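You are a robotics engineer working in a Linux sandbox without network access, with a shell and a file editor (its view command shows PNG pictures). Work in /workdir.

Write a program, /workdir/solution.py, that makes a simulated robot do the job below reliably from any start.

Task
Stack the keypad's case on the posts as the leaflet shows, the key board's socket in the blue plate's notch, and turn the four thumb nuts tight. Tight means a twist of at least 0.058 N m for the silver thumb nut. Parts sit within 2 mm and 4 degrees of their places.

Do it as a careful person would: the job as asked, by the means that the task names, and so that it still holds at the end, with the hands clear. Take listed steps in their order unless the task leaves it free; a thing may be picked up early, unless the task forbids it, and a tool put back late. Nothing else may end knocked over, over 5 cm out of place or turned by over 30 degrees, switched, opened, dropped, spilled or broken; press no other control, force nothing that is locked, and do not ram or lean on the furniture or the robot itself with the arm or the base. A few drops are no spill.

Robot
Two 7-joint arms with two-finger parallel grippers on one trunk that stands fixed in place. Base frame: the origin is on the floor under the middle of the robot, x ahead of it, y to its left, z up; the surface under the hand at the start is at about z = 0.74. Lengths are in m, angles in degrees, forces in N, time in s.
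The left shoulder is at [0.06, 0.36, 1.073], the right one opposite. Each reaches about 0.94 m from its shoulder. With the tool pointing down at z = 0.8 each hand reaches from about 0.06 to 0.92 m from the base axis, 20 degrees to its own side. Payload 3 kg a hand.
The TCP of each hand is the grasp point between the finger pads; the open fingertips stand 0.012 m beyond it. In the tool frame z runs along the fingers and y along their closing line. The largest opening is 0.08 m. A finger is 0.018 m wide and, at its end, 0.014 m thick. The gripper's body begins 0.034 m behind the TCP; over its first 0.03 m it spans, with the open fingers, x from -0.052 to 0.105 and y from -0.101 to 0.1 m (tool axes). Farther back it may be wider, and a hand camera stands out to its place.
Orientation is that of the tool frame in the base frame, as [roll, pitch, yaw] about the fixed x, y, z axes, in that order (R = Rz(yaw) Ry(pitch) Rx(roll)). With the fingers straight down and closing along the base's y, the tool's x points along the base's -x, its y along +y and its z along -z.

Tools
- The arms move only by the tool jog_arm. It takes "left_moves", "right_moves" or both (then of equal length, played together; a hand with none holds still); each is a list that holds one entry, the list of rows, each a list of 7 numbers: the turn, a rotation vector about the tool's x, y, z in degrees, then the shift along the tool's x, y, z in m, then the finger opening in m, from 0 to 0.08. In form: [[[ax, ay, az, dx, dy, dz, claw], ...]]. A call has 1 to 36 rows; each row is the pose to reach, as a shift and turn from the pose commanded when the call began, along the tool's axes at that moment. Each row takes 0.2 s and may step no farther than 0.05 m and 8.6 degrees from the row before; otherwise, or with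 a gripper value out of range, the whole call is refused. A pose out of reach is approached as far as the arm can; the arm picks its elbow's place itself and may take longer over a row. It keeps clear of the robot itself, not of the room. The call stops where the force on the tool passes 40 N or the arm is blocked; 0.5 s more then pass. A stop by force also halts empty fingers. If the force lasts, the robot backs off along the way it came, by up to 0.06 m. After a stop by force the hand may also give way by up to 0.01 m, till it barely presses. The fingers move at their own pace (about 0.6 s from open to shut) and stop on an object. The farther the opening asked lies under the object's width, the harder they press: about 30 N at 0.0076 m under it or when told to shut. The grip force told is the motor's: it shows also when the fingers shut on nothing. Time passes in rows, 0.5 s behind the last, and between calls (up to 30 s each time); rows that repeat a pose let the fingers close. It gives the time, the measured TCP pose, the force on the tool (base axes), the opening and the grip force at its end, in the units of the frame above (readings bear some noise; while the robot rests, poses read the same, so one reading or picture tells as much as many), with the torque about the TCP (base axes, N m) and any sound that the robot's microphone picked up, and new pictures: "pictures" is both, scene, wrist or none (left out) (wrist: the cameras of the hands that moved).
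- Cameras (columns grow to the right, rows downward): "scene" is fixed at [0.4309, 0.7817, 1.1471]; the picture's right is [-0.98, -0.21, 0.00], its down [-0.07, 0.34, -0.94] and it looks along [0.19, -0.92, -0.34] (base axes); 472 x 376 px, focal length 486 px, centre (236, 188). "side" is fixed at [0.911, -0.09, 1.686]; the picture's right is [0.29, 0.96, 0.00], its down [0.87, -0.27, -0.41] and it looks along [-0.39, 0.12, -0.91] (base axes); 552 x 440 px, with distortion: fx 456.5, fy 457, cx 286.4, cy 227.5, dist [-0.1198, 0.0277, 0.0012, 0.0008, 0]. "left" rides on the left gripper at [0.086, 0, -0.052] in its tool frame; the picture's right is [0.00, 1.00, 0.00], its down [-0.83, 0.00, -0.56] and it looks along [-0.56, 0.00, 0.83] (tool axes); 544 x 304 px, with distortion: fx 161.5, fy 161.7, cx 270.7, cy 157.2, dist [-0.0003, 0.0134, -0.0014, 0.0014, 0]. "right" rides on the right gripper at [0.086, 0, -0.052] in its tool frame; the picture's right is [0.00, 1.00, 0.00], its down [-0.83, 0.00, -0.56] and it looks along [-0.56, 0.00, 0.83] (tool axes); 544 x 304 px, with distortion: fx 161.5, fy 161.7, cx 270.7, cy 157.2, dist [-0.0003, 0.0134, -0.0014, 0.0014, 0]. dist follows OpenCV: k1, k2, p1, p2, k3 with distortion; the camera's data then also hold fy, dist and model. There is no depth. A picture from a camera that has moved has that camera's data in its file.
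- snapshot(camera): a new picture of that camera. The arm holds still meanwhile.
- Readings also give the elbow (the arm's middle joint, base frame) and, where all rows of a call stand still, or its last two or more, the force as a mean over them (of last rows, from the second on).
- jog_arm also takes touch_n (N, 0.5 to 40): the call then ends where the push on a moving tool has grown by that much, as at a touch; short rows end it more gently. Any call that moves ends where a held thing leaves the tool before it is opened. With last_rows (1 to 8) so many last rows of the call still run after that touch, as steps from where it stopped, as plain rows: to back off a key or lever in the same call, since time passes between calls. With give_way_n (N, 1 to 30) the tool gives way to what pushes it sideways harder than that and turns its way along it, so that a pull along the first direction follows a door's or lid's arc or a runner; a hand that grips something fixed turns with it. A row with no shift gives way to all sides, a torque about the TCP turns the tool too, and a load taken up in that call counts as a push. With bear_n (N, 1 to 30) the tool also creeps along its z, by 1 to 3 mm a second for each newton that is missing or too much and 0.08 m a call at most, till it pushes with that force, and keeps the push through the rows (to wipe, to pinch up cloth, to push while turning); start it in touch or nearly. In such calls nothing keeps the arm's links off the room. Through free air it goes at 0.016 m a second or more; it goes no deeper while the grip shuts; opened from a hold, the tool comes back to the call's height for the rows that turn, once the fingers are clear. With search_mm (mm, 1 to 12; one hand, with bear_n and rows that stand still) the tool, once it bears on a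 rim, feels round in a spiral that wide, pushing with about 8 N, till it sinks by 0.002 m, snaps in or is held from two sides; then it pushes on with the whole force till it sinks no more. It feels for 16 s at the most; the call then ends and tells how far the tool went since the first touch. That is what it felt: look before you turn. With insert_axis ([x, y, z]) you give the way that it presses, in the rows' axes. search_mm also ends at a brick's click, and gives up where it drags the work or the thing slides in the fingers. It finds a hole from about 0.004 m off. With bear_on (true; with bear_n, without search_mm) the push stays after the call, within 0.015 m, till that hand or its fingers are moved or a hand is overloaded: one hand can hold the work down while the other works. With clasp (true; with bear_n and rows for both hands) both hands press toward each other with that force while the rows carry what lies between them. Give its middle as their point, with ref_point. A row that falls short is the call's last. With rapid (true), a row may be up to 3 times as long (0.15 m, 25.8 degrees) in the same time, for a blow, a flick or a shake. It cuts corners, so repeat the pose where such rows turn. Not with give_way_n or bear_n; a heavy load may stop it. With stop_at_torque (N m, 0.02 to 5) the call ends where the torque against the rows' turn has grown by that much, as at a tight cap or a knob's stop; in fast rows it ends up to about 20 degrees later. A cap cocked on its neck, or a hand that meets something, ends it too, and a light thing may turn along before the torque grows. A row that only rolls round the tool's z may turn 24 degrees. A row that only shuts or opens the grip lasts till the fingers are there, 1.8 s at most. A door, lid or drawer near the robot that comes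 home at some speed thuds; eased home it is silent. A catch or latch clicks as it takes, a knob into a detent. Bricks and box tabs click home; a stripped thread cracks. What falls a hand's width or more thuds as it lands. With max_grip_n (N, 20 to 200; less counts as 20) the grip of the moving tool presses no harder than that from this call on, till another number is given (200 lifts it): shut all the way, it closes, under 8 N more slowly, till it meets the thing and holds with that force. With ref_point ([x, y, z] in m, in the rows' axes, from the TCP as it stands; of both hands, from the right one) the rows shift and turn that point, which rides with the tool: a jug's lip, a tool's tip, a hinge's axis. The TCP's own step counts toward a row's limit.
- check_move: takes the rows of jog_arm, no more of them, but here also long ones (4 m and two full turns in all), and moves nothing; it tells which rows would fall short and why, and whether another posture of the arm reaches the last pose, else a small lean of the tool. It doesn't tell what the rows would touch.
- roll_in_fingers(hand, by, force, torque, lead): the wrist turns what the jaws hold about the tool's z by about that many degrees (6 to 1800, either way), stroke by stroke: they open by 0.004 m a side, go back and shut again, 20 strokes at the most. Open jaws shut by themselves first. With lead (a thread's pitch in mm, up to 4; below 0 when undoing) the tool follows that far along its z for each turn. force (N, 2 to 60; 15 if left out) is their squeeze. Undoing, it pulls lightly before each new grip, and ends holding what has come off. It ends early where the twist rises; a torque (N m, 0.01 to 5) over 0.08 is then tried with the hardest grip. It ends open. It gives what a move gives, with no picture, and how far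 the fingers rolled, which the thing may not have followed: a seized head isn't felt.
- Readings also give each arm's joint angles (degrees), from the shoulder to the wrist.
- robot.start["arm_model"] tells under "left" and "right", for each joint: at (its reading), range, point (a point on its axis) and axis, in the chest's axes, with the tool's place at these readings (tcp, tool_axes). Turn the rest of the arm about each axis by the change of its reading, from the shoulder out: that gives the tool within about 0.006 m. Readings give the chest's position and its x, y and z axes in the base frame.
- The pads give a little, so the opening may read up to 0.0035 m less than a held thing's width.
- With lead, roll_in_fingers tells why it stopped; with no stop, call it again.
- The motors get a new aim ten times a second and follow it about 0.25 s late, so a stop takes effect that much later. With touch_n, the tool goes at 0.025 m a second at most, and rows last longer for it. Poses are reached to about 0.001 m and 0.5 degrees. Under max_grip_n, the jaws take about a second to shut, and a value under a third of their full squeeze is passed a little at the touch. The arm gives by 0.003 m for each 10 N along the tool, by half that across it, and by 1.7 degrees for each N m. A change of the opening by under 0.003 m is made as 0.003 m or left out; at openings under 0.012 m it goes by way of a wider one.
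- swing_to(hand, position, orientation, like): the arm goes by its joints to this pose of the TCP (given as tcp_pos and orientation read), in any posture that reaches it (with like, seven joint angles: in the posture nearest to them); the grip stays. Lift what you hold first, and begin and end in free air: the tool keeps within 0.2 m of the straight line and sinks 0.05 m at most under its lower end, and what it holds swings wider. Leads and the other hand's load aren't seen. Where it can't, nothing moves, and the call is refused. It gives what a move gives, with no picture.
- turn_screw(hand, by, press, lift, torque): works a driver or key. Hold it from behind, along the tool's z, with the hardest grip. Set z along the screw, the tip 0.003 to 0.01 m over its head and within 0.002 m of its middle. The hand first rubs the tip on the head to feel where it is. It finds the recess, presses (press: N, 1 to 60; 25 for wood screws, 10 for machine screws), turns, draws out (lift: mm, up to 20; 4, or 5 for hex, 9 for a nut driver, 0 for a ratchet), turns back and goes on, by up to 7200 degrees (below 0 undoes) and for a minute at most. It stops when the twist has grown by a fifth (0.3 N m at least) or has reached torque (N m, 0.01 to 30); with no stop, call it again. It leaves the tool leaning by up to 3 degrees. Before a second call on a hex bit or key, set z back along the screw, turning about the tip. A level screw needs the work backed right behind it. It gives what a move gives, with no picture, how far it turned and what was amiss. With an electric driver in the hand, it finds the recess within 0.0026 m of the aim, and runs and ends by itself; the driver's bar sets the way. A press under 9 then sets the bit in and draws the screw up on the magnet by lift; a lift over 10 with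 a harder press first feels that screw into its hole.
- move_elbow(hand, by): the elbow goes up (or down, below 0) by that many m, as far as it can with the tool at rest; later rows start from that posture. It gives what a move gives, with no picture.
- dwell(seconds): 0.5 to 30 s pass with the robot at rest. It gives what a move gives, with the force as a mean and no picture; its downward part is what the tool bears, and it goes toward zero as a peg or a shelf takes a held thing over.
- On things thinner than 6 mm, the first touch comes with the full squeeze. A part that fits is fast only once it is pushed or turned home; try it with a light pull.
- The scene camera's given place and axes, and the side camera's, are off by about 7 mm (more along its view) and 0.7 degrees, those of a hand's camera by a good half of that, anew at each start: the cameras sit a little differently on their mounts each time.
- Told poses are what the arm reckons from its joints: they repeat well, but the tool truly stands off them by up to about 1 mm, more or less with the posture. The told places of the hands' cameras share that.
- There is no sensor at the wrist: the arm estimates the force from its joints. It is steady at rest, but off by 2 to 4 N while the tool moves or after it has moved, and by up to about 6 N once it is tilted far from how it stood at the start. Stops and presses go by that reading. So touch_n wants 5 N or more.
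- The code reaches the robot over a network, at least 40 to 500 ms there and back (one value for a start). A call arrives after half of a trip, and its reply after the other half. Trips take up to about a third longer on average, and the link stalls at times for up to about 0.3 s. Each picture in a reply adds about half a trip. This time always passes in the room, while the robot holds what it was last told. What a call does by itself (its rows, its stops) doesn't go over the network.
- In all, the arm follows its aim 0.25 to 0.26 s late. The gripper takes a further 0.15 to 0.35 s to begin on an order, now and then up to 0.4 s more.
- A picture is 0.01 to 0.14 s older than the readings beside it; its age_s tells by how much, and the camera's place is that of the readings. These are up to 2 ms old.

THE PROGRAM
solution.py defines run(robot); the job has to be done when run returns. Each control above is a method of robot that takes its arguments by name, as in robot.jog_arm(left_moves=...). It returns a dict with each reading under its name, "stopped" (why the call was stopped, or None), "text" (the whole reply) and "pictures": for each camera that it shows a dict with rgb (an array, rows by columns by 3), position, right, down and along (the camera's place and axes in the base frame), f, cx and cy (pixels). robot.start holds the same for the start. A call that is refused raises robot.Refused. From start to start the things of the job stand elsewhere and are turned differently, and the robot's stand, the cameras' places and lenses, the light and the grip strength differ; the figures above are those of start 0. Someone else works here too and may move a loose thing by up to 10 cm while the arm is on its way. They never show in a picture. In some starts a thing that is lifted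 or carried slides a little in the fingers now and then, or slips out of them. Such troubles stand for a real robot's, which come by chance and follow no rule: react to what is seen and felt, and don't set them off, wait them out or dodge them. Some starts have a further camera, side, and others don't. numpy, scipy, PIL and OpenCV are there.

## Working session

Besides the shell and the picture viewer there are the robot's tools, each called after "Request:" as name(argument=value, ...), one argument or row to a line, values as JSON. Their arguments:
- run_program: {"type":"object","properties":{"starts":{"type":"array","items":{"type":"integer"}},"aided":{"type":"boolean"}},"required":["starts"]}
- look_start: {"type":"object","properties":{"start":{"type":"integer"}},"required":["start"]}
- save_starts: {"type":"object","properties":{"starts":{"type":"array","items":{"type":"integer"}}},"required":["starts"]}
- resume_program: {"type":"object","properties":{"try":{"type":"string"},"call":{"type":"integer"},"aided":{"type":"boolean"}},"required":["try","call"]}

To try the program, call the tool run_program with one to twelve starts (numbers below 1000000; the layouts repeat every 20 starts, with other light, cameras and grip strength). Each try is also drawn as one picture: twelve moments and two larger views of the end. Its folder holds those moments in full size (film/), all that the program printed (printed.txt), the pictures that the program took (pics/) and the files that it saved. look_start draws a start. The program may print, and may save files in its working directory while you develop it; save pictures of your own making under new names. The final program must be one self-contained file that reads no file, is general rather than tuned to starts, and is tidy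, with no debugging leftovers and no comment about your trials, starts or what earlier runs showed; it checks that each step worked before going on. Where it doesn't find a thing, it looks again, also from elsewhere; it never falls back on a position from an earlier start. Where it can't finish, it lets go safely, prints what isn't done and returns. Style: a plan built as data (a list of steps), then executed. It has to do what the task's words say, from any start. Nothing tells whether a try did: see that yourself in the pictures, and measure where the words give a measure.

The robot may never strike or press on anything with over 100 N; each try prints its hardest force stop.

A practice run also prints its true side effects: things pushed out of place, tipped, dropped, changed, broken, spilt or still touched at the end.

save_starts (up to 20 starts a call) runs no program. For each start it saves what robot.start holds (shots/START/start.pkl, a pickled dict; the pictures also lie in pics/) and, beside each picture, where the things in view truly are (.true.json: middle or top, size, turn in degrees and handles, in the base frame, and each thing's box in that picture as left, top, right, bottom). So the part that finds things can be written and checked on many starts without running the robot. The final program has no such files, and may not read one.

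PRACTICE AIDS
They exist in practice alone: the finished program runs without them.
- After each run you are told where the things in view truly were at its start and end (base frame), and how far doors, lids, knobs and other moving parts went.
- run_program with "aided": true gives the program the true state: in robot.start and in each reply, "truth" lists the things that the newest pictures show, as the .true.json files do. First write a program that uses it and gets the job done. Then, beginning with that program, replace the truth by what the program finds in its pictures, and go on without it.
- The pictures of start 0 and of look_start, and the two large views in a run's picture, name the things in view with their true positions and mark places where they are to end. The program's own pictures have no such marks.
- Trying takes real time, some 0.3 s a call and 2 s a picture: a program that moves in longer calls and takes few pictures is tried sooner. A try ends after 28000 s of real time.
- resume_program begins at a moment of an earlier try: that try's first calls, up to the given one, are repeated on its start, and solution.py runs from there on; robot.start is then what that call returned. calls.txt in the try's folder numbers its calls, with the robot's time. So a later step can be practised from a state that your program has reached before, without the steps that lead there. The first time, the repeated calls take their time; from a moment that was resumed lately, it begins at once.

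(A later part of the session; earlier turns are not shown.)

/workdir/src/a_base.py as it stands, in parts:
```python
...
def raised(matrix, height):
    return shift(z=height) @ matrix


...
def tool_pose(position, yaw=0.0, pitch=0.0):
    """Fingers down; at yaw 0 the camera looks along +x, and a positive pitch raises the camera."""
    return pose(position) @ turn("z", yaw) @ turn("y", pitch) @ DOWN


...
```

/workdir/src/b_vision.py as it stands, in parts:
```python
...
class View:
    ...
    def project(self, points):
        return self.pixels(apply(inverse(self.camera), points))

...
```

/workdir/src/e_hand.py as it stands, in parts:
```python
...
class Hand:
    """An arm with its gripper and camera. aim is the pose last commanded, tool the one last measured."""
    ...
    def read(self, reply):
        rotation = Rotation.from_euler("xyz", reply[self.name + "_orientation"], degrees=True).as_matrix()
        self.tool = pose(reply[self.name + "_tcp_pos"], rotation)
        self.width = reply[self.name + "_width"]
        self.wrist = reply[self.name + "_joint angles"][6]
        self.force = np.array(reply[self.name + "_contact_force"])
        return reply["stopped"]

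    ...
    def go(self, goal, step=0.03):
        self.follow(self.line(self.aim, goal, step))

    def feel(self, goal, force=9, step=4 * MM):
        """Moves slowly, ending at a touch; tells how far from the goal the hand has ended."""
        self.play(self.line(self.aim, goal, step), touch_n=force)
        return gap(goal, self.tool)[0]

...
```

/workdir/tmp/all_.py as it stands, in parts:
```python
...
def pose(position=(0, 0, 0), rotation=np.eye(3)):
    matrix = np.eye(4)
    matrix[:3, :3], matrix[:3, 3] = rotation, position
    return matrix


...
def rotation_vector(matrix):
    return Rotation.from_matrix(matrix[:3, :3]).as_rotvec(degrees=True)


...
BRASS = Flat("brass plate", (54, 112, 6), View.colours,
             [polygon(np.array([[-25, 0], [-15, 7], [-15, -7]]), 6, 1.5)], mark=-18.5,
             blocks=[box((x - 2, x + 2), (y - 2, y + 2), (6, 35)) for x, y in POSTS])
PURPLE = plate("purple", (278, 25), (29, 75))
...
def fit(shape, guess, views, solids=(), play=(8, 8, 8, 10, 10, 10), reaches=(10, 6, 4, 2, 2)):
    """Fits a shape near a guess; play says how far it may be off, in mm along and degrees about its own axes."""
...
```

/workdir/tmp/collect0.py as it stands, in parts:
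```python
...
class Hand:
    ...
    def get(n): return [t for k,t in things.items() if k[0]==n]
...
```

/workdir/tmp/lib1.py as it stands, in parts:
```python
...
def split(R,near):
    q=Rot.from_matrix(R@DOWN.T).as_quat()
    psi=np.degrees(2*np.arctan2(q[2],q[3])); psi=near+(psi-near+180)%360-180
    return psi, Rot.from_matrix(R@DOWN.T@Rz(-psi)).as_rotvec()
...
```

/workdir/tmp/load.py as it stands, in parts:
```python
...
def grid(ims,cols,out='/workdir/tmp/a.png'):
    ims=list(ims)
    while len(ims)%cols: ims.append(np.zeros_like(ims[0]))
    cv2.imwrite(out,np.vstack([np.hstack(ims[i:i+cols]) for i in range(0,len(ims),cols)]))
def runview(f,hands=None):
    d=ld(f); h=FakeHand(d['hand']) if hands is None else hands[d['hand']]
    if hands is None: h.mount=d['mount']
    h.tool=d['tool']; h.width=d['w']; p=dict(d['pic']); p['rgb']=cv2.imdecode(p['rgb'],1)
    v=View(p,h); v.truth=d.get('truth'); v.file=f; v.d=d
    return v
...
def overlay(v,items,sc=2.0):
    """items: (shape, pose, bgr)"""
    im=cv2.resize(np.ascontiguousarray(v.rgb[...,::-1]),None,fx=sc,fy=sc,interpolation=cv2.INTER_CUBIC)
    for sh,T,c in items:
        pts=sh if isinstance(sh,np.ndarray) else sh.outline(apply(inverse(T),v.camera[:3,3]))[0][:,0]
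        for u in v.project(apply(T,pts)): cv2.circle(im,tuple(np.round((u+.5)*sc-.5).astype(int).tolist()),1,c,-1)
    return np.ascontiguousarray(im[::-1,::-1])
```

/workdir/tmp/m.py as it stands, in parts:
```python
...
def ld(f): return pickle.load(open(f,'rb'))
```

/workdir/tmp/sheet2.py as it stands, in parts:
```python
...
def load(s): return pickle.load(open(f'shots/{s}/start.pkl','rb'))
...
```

```bash
cd /workdir/tmp; export OMP_NUM_THREADS=1 OPENBLAS_NUM_THREADS=1; cat > t1.py <<'E'
from load import *
ims=[]
for run,ns,c in (('017_start52',(29,30),(.518,-.0505)),('017_start27',(51,52),(.618,0))):
    vs=[runview(f'/workdir/runs/{run}/v{n:03d}.pkl') for n in ns]
    T=pose((*c,.756))
    hid=[(pose((*c,.75)),b) for b in BRASS.boxes]
    f=fit(PURPLE,T,vs,hid); print(f.place[:3,3]*1000,rotation_vector(f.place),f.support)
    g=fit(PURPLE,T,vs,hid,play=(3,3,.3,.2,.2,2)); print(g.place[:3,3]*1000,rotation_vector(g.place),g.support)
    for v in vs:
        im=overlay(v,[(PURPLE,f.place,(0,255,0)),(PURPLE,g.place,(0,0,255))],4)
        u=v.project(T[None,:3,3])[0]; x,y=int(im.shape[1]-u[0]*4),int(im.shape[0]-u[1]*4)
        ims.append(im[max(0,y-300):max(0,y-300)+600,x-350:x+350])
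grid(ims,2)
E
python3 t1.py; sed -n 60,211p ../src/b_vision.py
```

```text
[517.82 -50.26 756.61] [-0.66 -1.51 -0.04] 0.9186601798589954
[517.94 -50.37 756.47] [-0.22 -0.15  0.02] 0.9205639750548633
[617.82  -1.18 757.12] [-0.58 -2.01  0.3 ] 0.9623809202083072
[617.96  -1.26 756.62] [-0.17 -0.18  0.32] 0.885836283024634

    @property
    def camera(self):
        return self.tool @ self.hand.mount

    def pixels(self, local):
        """Where points, given in the camera's frame, lie in the picture."""
        x, y = (np.clip(local[..., i] / np.maximum(local[..., 2], 1e-4), -3, 3) for i in (0, 1))
        k1, k2, p1, p2, k3 = self.lens
        r2 = x * x + y * y
        gain = 1 + r2 * (k1 + r2 * (k2 + r2 * k3))
        bent = [x * gain + 2 * p1 * x * y + p2 * (r2 + 2 * x * x), y * gain + p1 * (r2 + 2 * y * y) + 2 * p2 * x * y]
        return np.stack(bent, -1) * self.focal + self.centre

    def project(self, points):
        return self.pixels(apply(inverse(self.camera), points))

    def shows(self, points, solids=()):
        """Which points lie in the picture and are hidden neither by the hand nor by the given (pose, box) pairs."""
        pixels = self.project(points)
        shown = np.all((pixels > 4) & (pixels < self.size - 5), axis=1)
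        eye = self.camera[:3, 3]
        for frame, solid in self.own_solids + list(solids):
            back = inverse(frame)
            shown &= ~box_hides(apply(back, eye), apply(back, points), *solid)
        return shown

    def uncovered(self, solids):
        """An image that is 1 where neither the hand nor any of the (pose, box) pairs is seen, and 0 elsewhere."""
        image = np.ones(self.rgb.shape[:2], np.float32)
        image[[0, -1]] = image[:, [0, -1]] = 0
        for frame, (middle, half) in self.own_solids + list(solids):
            local = apply(inverse(self.camera) @ frame, box_points(middle, half + 0.7 * MM, spacing=0.02))
            local = local[local[:, 2] > 0.3 * np.linalg.norm(local, axis=1)]
            if len(local):
                cv2.fillConvexPoly(image, cv2.convexHull(np.round(self.pixels(local)).astype(np.int32)), 0)
        return image

    def colours(self):
        return self.rgb.astype(np.float32)


def sample(image, pixels):
    """The image's values at pixel places of any array shape."""
    flat = pixels.reshape(-1, pixels.shape[-2], 2).astype(np.float32)
    values = cv2.remap(image, flat, None, cv2.INTER_LINEAR, borderMode=cv2.BORDER_REPLICATE)
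    return values.reshape(pixels.shape[:-1] + image.shape[2:])


def tint(view, hue, tolerance):
    """How strongly each pixel has a hue, in grey levels."""
    hsv = cv2.cvtColor(view.colours(), cv2.COLOR_RGB2HSV)
    return hsv[..., 1] * hsv[..., 2] * np.exp(-0.5 * (wrap(hsv[..., 0] - hue) / tolerance) ** 4)


def whiteness(view):
    return view.colours().min(axis=2)


# ---------------------------------------------------------------- fitting outlines to pictures

def polygon(corners, height, spacing=2.5, trim=1.5):
    """Edge samples (place, direction, outward normal) of a polygon given anticlockwise in mm; clockwise makes a hole."""
    samples = []
    for a, b in zip(corners, np.roll(corners, -1, axis=0)):
        length, (dx, dy) = np.linalg.norm(b - a), unit(b - a)
        for t in np.linspace(trim, length - trim, max(2, int((length - 2 * trim) / spacing) + 1)):
            samples.append([np.r_[a + t * np.array([dx, dy]), height] * MM, (dx, dy, 0), (dy, -dx, 0)])
    return np.array(samples)


def rectangle(width, length):
    return np.array([[1, 1], [-1, 1], [-1, -1], [1, -1]]) * [width / 2, length / 2]


def circle(x, y, height, radius, count, side=1):
    """Edge samples of a disc, or with side -1 of a hole."""
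    turns = np.arange(count) * 2 * np.pi / count
    out = np.column_stack([np.cos(turns), np.sin(turns), 0 * turns])
    return np.stack([(out * radius + [x, y, height]) * MM, np.cross(UP, out), side * out], axis=1)


class Sighting:
    """A shape in a view: finds the shape's edges in the picture near where a pose puts them. Where a side face shows,
    the light decides whether its upper or its lower edge stands out, so an edge may lie anywhere on that face."""

    def __init__(self, shape, view, solids=()):
        self.shape, self.view, self.solids = shape, view, list(solids)
        self.image = shape.paint(view)

    def mark(self, local, reach):
        view, place = self.view, self.view.camera @ local
        edges, faces = self.shape.outline(inverse(local)[:3, 3])
        shown = view.shows(apply(place, edges[:, 0]), self.solids + [(place, b) for b in self.shape.blocks])
        edges, half_down = edges[shown], faces[shown, None] * -UP / 2
        self.points, self.sides, self.found = edges[:, 0] + half_down, edges[:, 2], np.zeros(len(edges), bool)
        self.marks, self.normals, self.slack = np.zeros((len(edges), 2)), np.zeros((len(edges), 2)), np.zeros(len(edges))
        if not len(edges):
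            return
        pixels, ahead, outside, lower = (view.pixels(apply(local, self.points + step))
                                         for step in (0, edges[:, 1] * 0.1 * MM, edges[:, 2] * 0.1 * MM, half_down))
        along = unit(ahead - pixels)
        normals = along[:, ::-1] * [1, -1]
        self.normals = normals * np.sign(np.sum(normals * (outside - pixels), axis=1, keepdims=True))
        self.slack = abs(np.sum((lower - pixels) * normals, axis=1))
        span = reach + min(np.ceil(self.slack.max()), 6) + 1.5
        offsets = np.arange(-span, span + 0.1, 0.5)
        lines = pixels[:, None] + self.normals[:, None] * offsets[:, None]
        profile = np.mean([sample(self.image, lines + along[:, None] * side) for side in (-1, 0, 1)], axis=0)
        fall = profile[:, :-4] - profile[:, 4:]
        if fall.ndim == 3:
            fall = np.linalg.norm(fall, axis=2)
        offsets, rows = offsets[3:-3], np.arange(len(edges))
        beyond = np.maximum(abs(offsets) - self.slack[:, None], 0) / reach
        peaks = np.where((fall[:, 1:-1] >= fall[:, :-2]) & (fall[:, 1:-1] > fall[:, 2:]) & (beyond <= 1), fall[:, 1:-1], 0)
        best = np.argmax(peaks * np.exp(-0.7 * beyond ** 2), axis=1)
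        before, at, after = (fall[rows, best + i] for i in range(3))
        found = offsets[best] + np.clip(0.25 * (before - after) / np.minimum(before - 2 * at + after, -1e-6), -0.25, 0.25)
        self.marks = pixels + self.normals * found[:, None]
        self.found = peaks[rows, best] > max(self.shape.faintest, 0.2 * np.percentile(peaks[rows, best], 75))

    def misses(self, local, glow):
        """How far, in pixels, each found edge lies outside the outline."""
        outside = np.sum((self.marks - self.view.pixels(apply(local, self.points))) * self.normals, axis=1) - glow
        return (outside - 0.85 * np.clip(outside, -self.slack, self.slack))[self.found]


def align(sightings, arrange, spread, reaches):
    """Robust least squares on the edges. arrange(numbers) gives each sighting's shape in its camera's frame; the
    numbers start at zero and are expected within spread. One more number is the glow that makes bright faces look too
    large. Tells the numbers, the share of the outline that is borne out both across and along, and how much shows."""
    spread = np.r_[spread, 0.3]
    numbers = np.zeros(len(spread))

    def residuals(trial):
        values = trial * spread
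        return np.concatenate([s.misses(local, values[-1]) for s, local in zip(sightings, arrange(values[:-1]))])

    for reach in reaches:
        for sighting, local in zip(sightings, arrange((numbers * spread)[:-1])):
            sighting.mark(local, reach)
        errors = residuals(numbers)
        slopes = np.column_stack([(residuals(numbers + step) - errors) / 0.01 for step in np.eye(len(numbers)) * 0.01])
        change, scale = np.zeros(len(numbers)), max(0.5, reach / 4)
        for _ in range(4):
            weights = 1 / (1 + ((errors + slopes @ change) / scale) ** 2) / (2 * scale) ** 2
            normal = slopes.T @ (slopes * weights[:, None]) + np.eye(len(numbers))
            change = -np.linalg.solve(normal, slopes.T @ (weights * errors) + numbers)
        numbers = numbers + change
    sides = np.concatenate([s.sides[:, :2] for s in sightings]) ** 2
    agreed = sides[np.concatenate([s.found for s in sightings])][abs(residuals(numbers)) < 0.8]
    return (numbers * spread)[:-1], np.sqrt(np.prod(agreed.sum(axis=0) / (sides.sum(axis=0) + 0.1))), len(sides)
```

View /workdir/tmp/a.png

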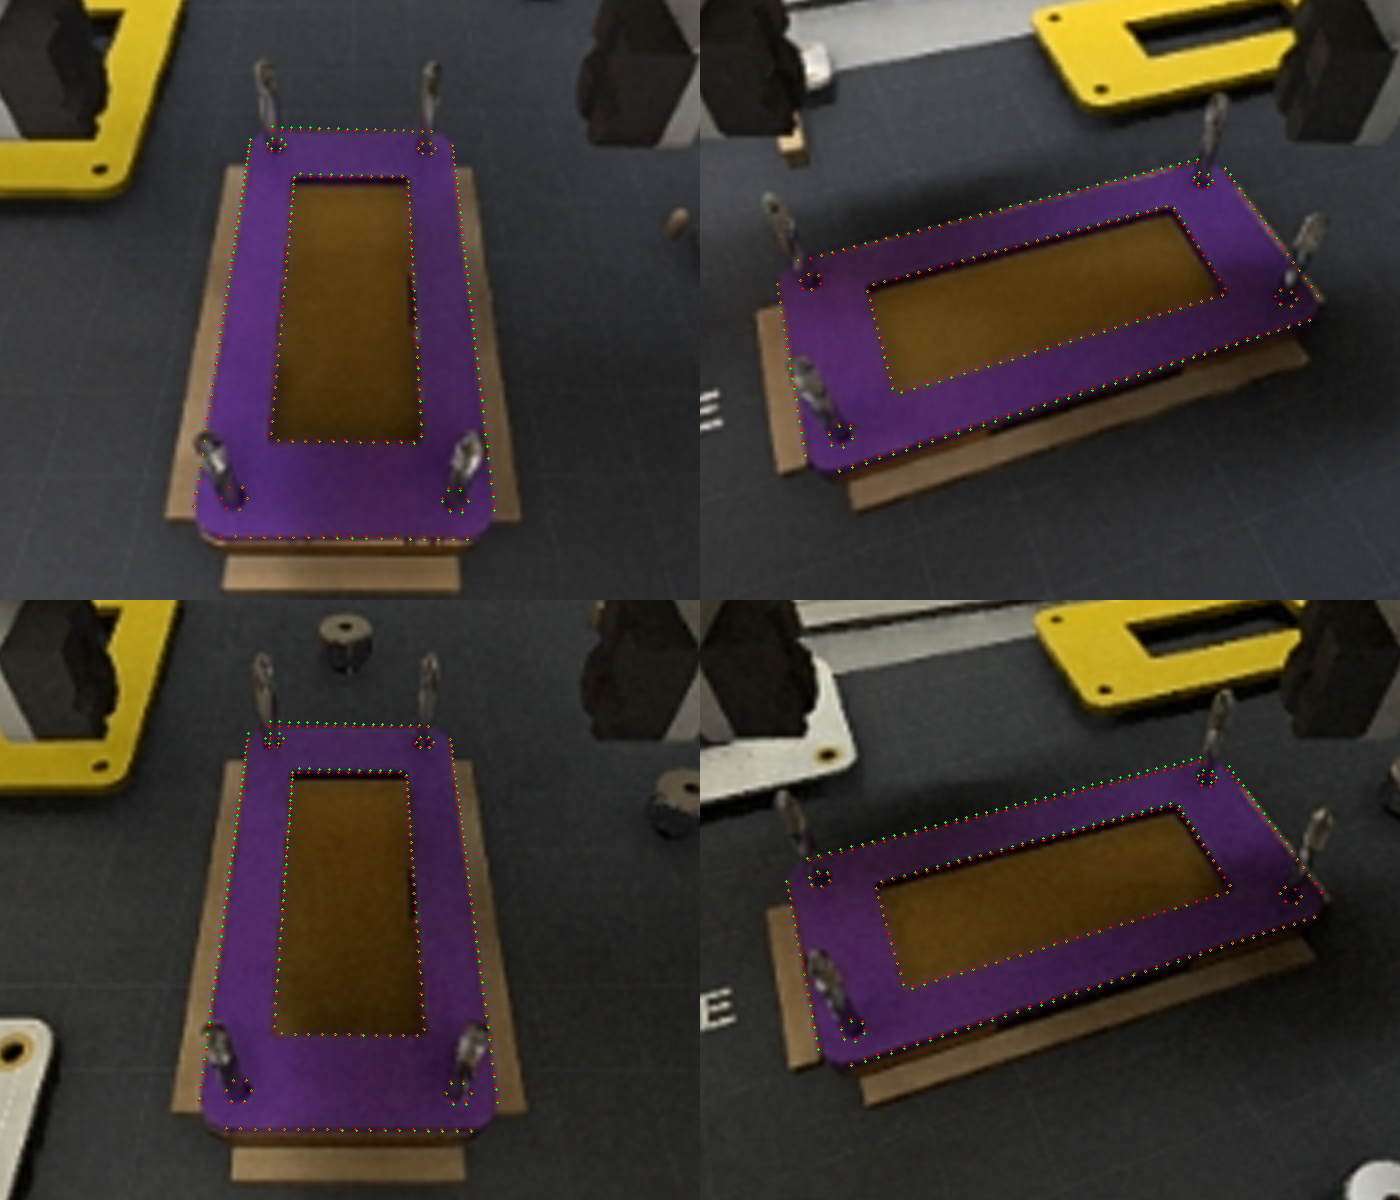

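```bash
cd /workdir; grep -n "roll" runs/017_start45/calls.txt | cut -c1-150 | head -8; tail -12 runs/017_start45/calls.txt | cut -c1-150
cat > solution.py <<'E'
import numpy as np
def run(robot):
    h='right'
    tot=0
    for tq in (0.015,0.025,0.035,0.045,0.058,0.07,0.08,0.1,0.12):
        r=robot.roll_in_fingers(hand=h,by=900,torque=tq,lead=0.7)
        tot+=r['fingers rolled']
        p=robot.snapshot(camera=h)
        T={t['name']:t for t in p['truth'] if 'nut' not in t['name']}
        n=[t for t in p['truth'] if 'nut' in t['name'] and t['centre'][2]>.77]
        print(tq,r['fingers rolled'],tot,r['stopped'],r[h+'_tcp_pos'],[(t['centre'],t['yaw']) for t in n],T.get('red case plate',{}).get('centre'),r.get('sound'))
    print(r['text'])
    print(n)
E
```

```text
360:360 650.9 s roll_in_fingers
362:362 701.8 s roll_in_fingers
364:364 757.2 s roll_in_fingers
366:366 773.5 s roll_in_fingers
368:368 787.8 s roll_in_fingers
406:406 901.6 s roll_in_fingers
408:408 951.5 s roll_in_fingers
410:410 1005.1 s roll_in_fingers
554 1650.3 s roll_in_fingers
555 1651.3 s jog_arm
556 1663.1 s roll_in_fingers
557 1664.5 s jog_arm
558 1665.7 s jog_arm
559 1666.7 s jog_arm
560 1670.7 s jog_arm
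561 1672.1 s jog_arm
562 1675.2 s jog_arm
563 1676.2 s jog_arm
564 1677.2 s jog_arm
565 1680.6 s jog_arm
```

Request:
resume_program(
  try="017_start45",
  call=361,
  aided=true,
)

```text
start 45: the program ran to its end; ended at 960 s after 18 calls; force stops 0; side effects: none; picture: runs/018_start45/film.png
truly, at the start (base frame, m): purple case plate middle [0.718, 0.181, 0.758], turned -90.0 degrees; blue case plate middle [0.802, -0.281, 0.758], turned -90.0 degrees; white key board middle [0.767, 0.082, 0.766], turned 179.0 degrees; teal case plate middle [0.634, -0.281, 0.758], turned -90.0 degrees; green case plate middle [0.802, 0.181, 0.758], turned -90.0 degrees; yellow case plate middle [0.802, -0.139, 0.758], turned -90.0 degrees; orange case plate middle [0.634, 0.181, 0.758], turned -90.0 degrees; red case plate middle [0.718, -0.281, 0.758], turned -90.0 degrees; grey foam pad middle [0.634, 0.054, 0.758], turned -90.0 degrees; silver thumb nut middle [0.682, 0.071, 0.756], turned -116.0 degrees; silver thumb nut middle [0.681, 0.03, 0.756], turned 32.0 degrees; silver thumb nut middle [0.58, -0.001, 0.746], turned 102.0 degrees; silver thumb nut middle [0.593, -0.051, 0.746], turned -114.0 degrees; brass bottom plate middle [0.718, -0.05, 0.767], turned -90.0 degrees; black kit board middle [0.718, -0.05, 0.749], turned -90.0 degrees; green plug middle [0.684, 0.535, 0.745], turned -90.0 degrees
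truly, at the end (base frame, m): purple case plate middle [0.718, -0.05, 0.758], turned -90.0 degrees; blue case plate middle [0.718, -0.049, 0.761], turned -90.0 degrees; white key board middle [0.718, -0.049, 0.773], turned -90.0 degrees; teal case plate middle [0.718, -0.049, 0.765], turned -90.0 degrees; green case plate middle [0.718, -0.049, 0.768], turned -90.0 degrees; yellow case plate middle [0.718, -0.049, 0.771], turned -90.0 degrees; orange case plate middle [0.718, -0.049, 0.774], turned -90.0 degrees; red case plate middle [0.718, -0.049, 0.777], turned -90.0 degrees; grey foam pad middle [0.718, -0.05, 0.758], turned -90.0 degrees; silver thumb nut middle [0.738, 0.0, 0.785], turned 119.0 degrees; silver thumb nut middle [0.681, 0.03, 0.756], turned 32.0 degrees; silver thumb nut middle [0.58, -0.001, 0.746], turned 102.0 degrees; silver thumb nut middle [0.593, -0.051, 0.746], turned -114.0 degrees; brass bottom plate middle [0.718, -0.049, 0.767], turned -90.0 degrees; black kit board middle [0.718, -0.05, 0.749], turned -90.0 degrees; leaflet middle [0.982, -0.079, 0.873], turned -91.0 degrees
0.015 2.0 2.0 the twist at the wrist rose to the torque asked for [0.7375, -0.0013, 0.8016] [([0.737, -0.001, 0.787], 160.0)] [0.717, -0.05, 0.778] None
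0.025 291.0 293.0 None [0.7376, -0.0007, 0.8014] [([0.738, -0.001, 0.787], -130.0)] [0.718, -0.049, 0.778] None
0.035 419.0 712.0 None [0.7382, -0.0006, 0.8008] [([0.738, 0.0, 0.786], 171.0)] [0.718, -0.049, 0.778] None
0.045 480.0 1192.0 None [0.7376, -0.0002, 0.7996] [([0.738, 0.0, 0.785], 52.0)] [0.718, -0.049, 0.777] None
0.058 165.0 1357.0 the twist at the wrist rose to the torque asked for [0.7377, -0.0004, 0.7994] [([0.738, 0.0, 0.785], -124.0)] [0.718, -0.049, 0.777] None
0.07 48.0 1405.0 the twist at the wrist rose to the torque asked for [0.7381, -0.0005, 0.7995] [([0.738, 0.0, 0.785], 176.0)] [0.718, -0.049, 0.777] None
0.08 50.0 1455.0 the twist at the wrist rose to the torque asked for [0.7378, -0.0004, 0.7995] [([0.738, 0.0, 0.785], 124.0)] [0.718, -0.049, 0.777] None
0.1 2.0 1457.0 the twist at the wrist rose to the torque asked for [0.7379, -0.0003, 0.7994] [([0.738, 0.0, 0.785], 119.0)] [0.718, -0.049, 0.777] None
0.12 23.0 1480.0 the twist at the wrist rose to the torque asked for [0.7378, -0.0003, 0.7993] [([0.738, 0.0, 0.785], 119.0)] [0.718, -0.049, 0.777] None
clock: 959.8
left_tcp_pos: [0.42, 0.4804, 0.9982]
left_orientation: [-179.8, 0.2, 89.9]
left_contact_force: [0.4, 0.0, 1.1]
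left_mean force: [0.58, 0.11, 1.2]
left_torque: [0.01, -0.02, -0.12]
left_width: 0.0271
left_finger_force: 0.0
left_joint angles: [-54.2, -28.9, 36.4, 154.0, 21.4, 52.2, -125.2]
left_elbow: [0.0439, 0.2549, 1.3821]
right_tcp_pos: [0.7378, -0.0003, 0.7993]
right_orientation: [179.9, 0.2, -169.8]
right_contact_force: [-2.3, 0.7, 2.8]
right_mean force: [-2.35, 0.85, 2.7]
right_torque: [0.12, -0.32, -0.06]
right_width: 0.0252
right_finger_force: 0.1
right_joint angles: [26.4, 60.6, 2.4, 64.0, -2.5, 55.2, 18.7]
right_elbow: [0.3409, -0.216, 1.1561]
chest position: [0.0001, -0.0, 1.073]
chest axes: [[1.0, 0.0, 0.0], [0.0, 1.0, 0.0], [0.0, 0.0, 1.0]]
fingers rolled: 23.0
strokes: 2
stopped: the twist at the wrist rose to the torque asked for
[{'name': 'silver thumb nut', 'centre': [0.738, 0.0, 0.785], 'size': [0.016, 0.016, 0.013], 'yaw': 119.0, 'tilt': 0, 'foot_top_z': [0.778, 0.791]}]
```

```bash
cd /workdir; tail -4 runs/018_start45/calls.txt
cat > solution.py <<'E'
import numpy as np
def run(robot):
    h='right'
    def st(tag,r):
        p=robot.snapshot(camera=h)
        T={t['name']:t for t in p['truth'] if 'nut' not in t['name']}
        n=[t for t in p['truth'] if 'nut' in t['name'] and t['centre'][2]>.77]
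        print(tag,r.get('fingers rolled'),(r['stopped'] or '')[:40],'q7',r[h+'_joint angles'][6],'tq',r[h+'_torque'][2],[(t['centre'][2],t['yaw']) for t in n],T.get('red case plate',{}).get('centre'),[l for l in r['text'].split('\n') if 'sound' in l or 'heard' in l])
    def jog(rows,**k): return robot.jog_arm(right_moves=[rows],**k)
    st('grip',jog([[0,0,0,0,0,0,0.007]]*6))
    for i in range(6):
        st('turn',jog([[0,0,a,0,0,0,0.007] for a in (2,4,6,8,10,10,10)]))
    st('open',jog([[0,0,0,0,0,0,0.025]]*6))
    st('back',jog([[0,0,-a,0,0,0,0.025] for a in (8,16,24,32,40,48,56,60,60)]))
    for tq in (0.1,0.15,0.2,0.3,0.5):
        st(tq,robot.roll_in_fingers(hand=h,by=360,torque=tq,lead=0.7))
E
```

```text
376 945.5 s roll_in_fingers
377 945.6 s snapshot
378 959.8 s roll_in_fingers
379 959.8 s snapshot
```

Request:
resume_program(
  try="018_start45",
  call=379,
  aided=true,
)

```text
start 45: the program ran to its end; ended at 1116 s after 28 calls; force stops 0; side effects: none; picture: runs/019_start45/film.png
truly, at the start (base frame, m): purple case plate middle [0.718, 0.181, 0.758], turned -90.0 degrees; blue case plate middle [0.802, -0.281, 0.758], turned -90.0 degrees; white key board middle [0.767, 0.082, 0.766], turned 179.0 degrees; teal case plate middle [0.634, -0.281, 0.758], turned -90.0 degrees; green case plate middle [0.802, 0.181, 0.758], turned -90.0 degrees; yellow case plate middle [0.802, -0.139, 0.758], turned -90.0 degrees; orange case plate middle [0.634, 0.181, 0.758], turned -90.0 degrees; red case plate middle [0.718, -0.281, 0.758], turned -90.0 degrees; grey foam pad middle [0.634, 0.054, 0.758], turned -90.0 degrees; silver thumb nut middle [0.682, 0.071, 0.756], turned -116.0 degrees; silver thumb nut middle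 [0.681, 0.03, 0.756], turned 32.0 degrees; silver thumb nut middle [0.58, -0.001, 0.746], turned 102.0 degrees; silver thumb nut middle [0.593, -0.051, 0.746], turned -114.0 degrees; brass bottom plate middle [0.718, -0.05, 0.767], turned -90.0 degrees; black kit board middle [0.718, -0.05, 0.749], turned -90.0 degrees; green plug middle [0.684, 0.535, 0.745], turned -90.0 degrees
truly, at the end (base frame, m): purple case plate middle [0.717, -0.05, 0.758], turned -90.0 degrees; white key board middle [0.718, -0.049, 0.773], turned -90.0 degrees; teal case plate middle [0.718, -0.049, 0.765], turned -90.0 degrees; green case plate middle [0.718, -0.05, 0.768], turned -90.0 degrees; yellow case plate middle [0.718, -0.049, 0.771], turned -90.0 degrees; orange case plate middle [0.718, -0.05, 0.774], turned -90.0 degrees; red case plate middle [0.718, -0.049, 0.777], turned -90.0 degrees; silver thumb nut middle [0.738, 0.0, 0.785], turned 118.0 degrees; silver thumb nut middle [0.681, 0.03, 0.756], turned 32.0 degrees; silver thumb nut middle [0.58, -0.001, 0.746], turned 102.0 degrees; brass bottom plate middle [0.718, -0.049, 0.767], turned -90.0 degrees; black kit board middle [0.718, -0.05, 0.749], turned -90.0 degrees; leaflet middle [0.982, -0.079, 0.873], turned -91.0 degrees; green cable middle [0.588, 0.585, 0.743]; green plug middle [0.684, 0.535, 0.745], turned -90.0 degrees
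grip None  q7 18.7 tq -0.07 [(0.785, 119.0)] [0.718, -0.049, 0.777] []
turn None  q7 27.9 tq -0.03 [(0.785, 118.0)] [0.718, -0.049, 0.777] []
turn None  q7 37.1 tq -0.09 [(0.785, 118.0)] [0.718, -0.049, 0.777] []
turn None  q7 46.4 tq -0.01 [(0.785, 118.0)] [0.718, -0.049, 0.777] []
turn None  q7 55.7 tq 0.02 [(0.785, 118.0)] [0.718, -0.049, 0.777] []
turn None  q7 65.0 tq -0.08 [(0.785, 118.0)] [0.718, -0.049, 0.777] []
turn None  q7 74.4 tq 0.09 [(0.785, 118.0)] [0.718, -0.049, 0.777] []
open None  q7 74.4 tq 0.0 [(0.785, 118.0)] [0.718, -0.049, 0.777] []
back None  q7 18.8 tq 0.02 [(0.785, 118.0)] [0.718, -0.049, 0.777] []
0.1 2.0 the twist at the wrist rose to the torqu q7 21.8 tq -0.14 [(0.785, 119.0)] [0.718, -0.049, 0.777] []
0.15 115.0 the twist at the wrist rose to the torqu q7 -36.6 tq -0.01 [(0.785, 121.0)] [0.718, -0.049, 0.777] []
0.2 360.0  q7 -37.0 tq 0.04 [(0.785, 118.0)] [0.718, -0.049, 0.777] []
0.3 154.0 it turns too hard, or the strokes slip,  q7 -24.8 tq 0.01 [(0.785, 119.0)] [0.718, -0.049, 0.777] []
0.5 360.0  q7 -25.0 tq 0.07 [(0.785, 118.0)] [0.718, -0.049, 0.777] []
```

```bash
cd /workdir; cat src/a_base.py src/b_vision.py src/e_hand.py > solution.py; cat >> solution.py <<'E'

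def run(robot):
    import copy
    robot.start.setdefault("arm_model", {"right": {"point": [[0,0,0],[0.06,-0.36,0]]}})
    h='right'; hand=Hand(robot,h)
    def st(tag,r):
        p=robot.snapshot(camera=h)
        T={t['name']:t for t in p['truth'] if 'nut' not in t['name']}
        n=[t for t in p['truth'] if 'nut' in t['name'] and t['centre'][2]>.77]
        print(tag,r.get('fingers rolled'),(r['stopped'] or '')[:40],[(t['centre'][2],t['yaw']) for t in n],T.get('red case plate',{}).get('centre'))
    hand.claw=0.026
    for x,y in ((.7374,-.0012),(.7374,-.0992),(.6974,-.0015)):
        hand.go(tool_pose((x,y,.85),90)); hand.go(tool_pose((x,y,.81),90),.01); hand.feel(tool_pose((x,y,.7992),90))
        for tq in (0.058,0.1,0.1):
            r=robot.roll_in_fingers(hand=h,by=360,torque=tq,lead=0.7); hand.read(r); hand.aim=hand.tool
            st(tq,r)
        hand.go(raised(hand.aim,.04),.01)
E
```

```text
(no output)
```

Request:
resume_program(
  try="017_start45",
  call=565,
  aided=true,
)

```text
start 45: the program ran to its end; ended at 1818 s after 30 calls; force stops 0; side effects: none; picture: runs/020_start45/film.png
truly, at the start (base frame, m): purple case plate middle [0.718, 0.181, 0.758], turned -90.0 degrees; blue case plate middle [0.802, -0.281, 0.758], turned -90.0 degrees; white key board middle [0.767, 0.082, 0.766], turned 179.0 degrees; teal case plate middle [0.634, -0.281, 0.758], turned -90.0 degrees; green case plate middle [0.802, 0.181, 0.758], turned -90.0 degrees; yellow case plate middle [0.802, -0.139, 0.758], turned -90.0 degrees; orange case plate middle [0.634, 0.181, 0.758], turned -90.0 degrees; red case plate middle [0.718, -0.281, 0.758], turned -90.0 degrees; grey foam pad middle [0.634, 0.054, 0.758], turned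 -90.0 degrees; silver thumb nut middle [0.682, 0.071, 0.756], turned -116.0 degrees; silver thumb nut middle [0.681, 0.03, 0.756], turned 32.0 degrees; silver thumb nut middle [0.58, -0.001, 0.746], turned 102.0 degrees; silver thumb nut middle [0.593, -0.051, 0.746], turned -114.0 degrees; brass bottom plate middle [0.718, -0.05, 0.767], turned -90.0 degrees; black kit board middle [0.718, -0.05, 0.749], turned -90.0 degrees; green plug middle [0.684, 0.535, 0.745], turned -90.0 degrees
truly, at the end (base frame, m): purple case plate middle [0.717, -0.051, 0.758], turned -90.0 degrees; blue case plate middle [0.718, -0.05, 0.76], turned -90.0 degrees; white key board middle [0.717, -0.05, 0.772], turned -90.0 degrees; teal case plate middle [0.718, -0.05, 0.765], turned -90.0 degrees; green case plate middle [0.717, -0.051, 0.768], turned -90.0 degrees; yellow case plate middle [0.718, -0.05, 0.771], turned -90.0 degrees; orange case plate middle [0.717, -0.051, 0.774], turned -90.0 degrees; red case plate middle [0.718, -0.05, 0.776], turned -90.0 degrees; silver thumb nut middle [0.737, -0.001, 0.785], turned 121.0 degrees; silver thumb nut middle [0.737, -0.099, 0.785], turned -6.0 degrees; silver thumb nut middle [0.697, -0.099, 0.784], turned 16.0 degrees; silver thumb nut middle [0.697, -0.001, 0.784], turned -131.0 degrees; brass bottom plate middle [0.717, -0.05, 0.767], turned -90.0 degrees; black kit board middle [0.718, -0.05, 0.749], turned -90.0 degrees; leaflet middle [0.982, -0.079, 0.873], turned -91.0 degrees; green cable middle [0.588, 0.585, 0.743]
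0.058 2.0 the twist at the wrist rose to the torqu [(0.785, 130.0), (0.785, -8.0), (0.784, 16.0), (0.784, -131.0)] [0.718, -0.05, 0.776]
0.1 2.0 the twist at the wrist rose to the torqu [(0.785, 120.0), (0.785, -8.0), (0.784, 16.0), (0.784, -131.0)] [0.718, -0.05, 0.776]
0.1 2.0 the twist at the wrist rose to the torqu [(0.785, 121.0), (0.785, -8.0), (0.784, 16.0), (0.784, -131.0)] [0.718, -0.05, 0.776]
0.058 8.0 the twist at the wrist rose to the torqu [(0.785, 121.0), (0.785, -7.0), (0.784, 16.0), (0.784, -131.0)] [0.718, -0.05, 0.776]
0.1 12.0 the twist at the wrist rose to the torqu [(0.785, 121.0), (0.785, -7.0), (0.784, 16.0), (0.784, -131.0)] [0.718, -0.05, 0.776]
0.1 12.0 the twist at the wrist rose to the torqu [(0.785, 121.0), (0.785, -6.0), (0.784, 16.0), (0.784, -131.0)] [0.718, -0.05, 0.776]
0.058 2.0 the twist at the wrist rose to the torqu [(0.785, 121.0), (0.785, -6.0), (0.784, 16.0), (0.784, -129.0)] [0.718, -0.05, 0.776]
0.1 12.0 the twist at the wrist rose to the torqu [(0.785, 121.0), (0.785, -6.0), (0.784, 16.0), (0.784, -127.0)] [0.718, -0.05, 0.776]
0.1 20.0 the twist at the wrist rose to the torqu [(0.785, 121.0), (0.785, -6.0), (0.784, 16.0), (0.784, -131.0)] [0.718, -0.05, 0.776]
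```

```bash
cd /workdir/tmp; export OMP_NUM_THREADS=1 OPENBLAS_NUM_THREADS=1; cat > moves.py <<'E'
import sys,glob,pickle,os
import numpy as np
from m import ld
for run in sys.argv[1:]:
    fs=sorted(glob.glob(run+'/v*.pkl'))
    if not fs: continue
    s=int(run.rstrip('/').split('start')[-1])
    T0=ld(f'/workdir/shots/{s%20}/start.pkl').get('truth')
    if T0 is None:
        import json
        T0=[]
        for j in glob.glob(f'/workdir/shots/{s%20}/pics/*.true.json'):
            J=json.load(open(j)); T0+=J if isinstance(J,list) else J.get('things',[])
    seen=set(); out=[]
    for f in fs:
        d=ld(f)
        for t in d.get('truth') or []:
            if t['name'] in('green cable','green plug','leaflet','second keyboard half','black kit board'): continue
            c=np.array(t.get('centre',t.get('middle')))
            ref=[np.array(u.get('centre',u.get('middle'))) for u in T0 if u['name']==t['name']]
            B=[np.array(u.get('centre',u.get('middle'))) for u in T0 if 'brass' in u['name']][0]
            if not ref: continue
            dist=min(np.linalg.norm(c-r) for r in ref)
            onstack=abs(c[0]-B[0])<.03 and abs(c[1]-B[1])<.06 and 'brass' not in t['name']
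            key=(t['name'],tuple(np.round(c,2)))
            if dist>.012 and not onstack and key not in seen:
                seen.add(key); out.append(f"{os.path.basename(f)[:4]} {t['name'][:12]} {c} d{dist*1000:.0f} {d['who'][1]}")
    print(os.path.basename(run.rstrip('/')),len(fs),out[:4])
E
python3 moves.py ../runs/01[0-7]_* 2>&1 | cut -c1-260
```

```text
013_start39 58 ['v003 yellow case  [ 0.67  -0.089  0.775] d36 prepare', 'v003 brass bottom [ 0.636 -0.006  0.771] d19 prepare']
014_start39 47 []
015_start23 150 []
015_start26 106 []
015_start30 47 []
015_start39 106 []
016_start41 48 ['v045 silver thumb [ 0.523 -0.14   0.756] d68 inspect_nut']
016_start43 48 ['v045 silver thumb [ 0.673 -0.043  0.756] d35 inspect_nut']
016_start45 136 ['v045 silver thumb [ 0.674 -0.19   0.756] d161 inspect_nut']
016_start50 136 ['v045 silver thumb [ 0.673 -0.141  0.756] d120 inspect_nut']
017_start27 157 ['v050 brass bottom [0.619 0.    0.814] d47 new']
017_start41 144 ['v141 silver thumb [ 0.523 -0.14   0.756] d68 inspect_nut']
017_start45 116 ['v109 silver thumb [0.668 0.176 0.758] d106 inspect_nut']
017_start49 146 ['v112 silver thumb [0.518 0.144 0.758] d19 inspect_nut', 'v139 silver thumb [0.523 0.233 0.758] d81 inspect_nut']
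017_start50 118 ['v047 white key bo [0.719 0.231 0.768] d176 fetch', 'v103 silver thumb [ 0.672 -0.14   0.756] d118 inspect_nut', 'v107 silver thumb [ 0.671 -0.226  0.758] d201 inspect_nut']
017_start52 70 ['v010 silver thumb [ 0.449 -0.2    0.756] d83 prepare']
```

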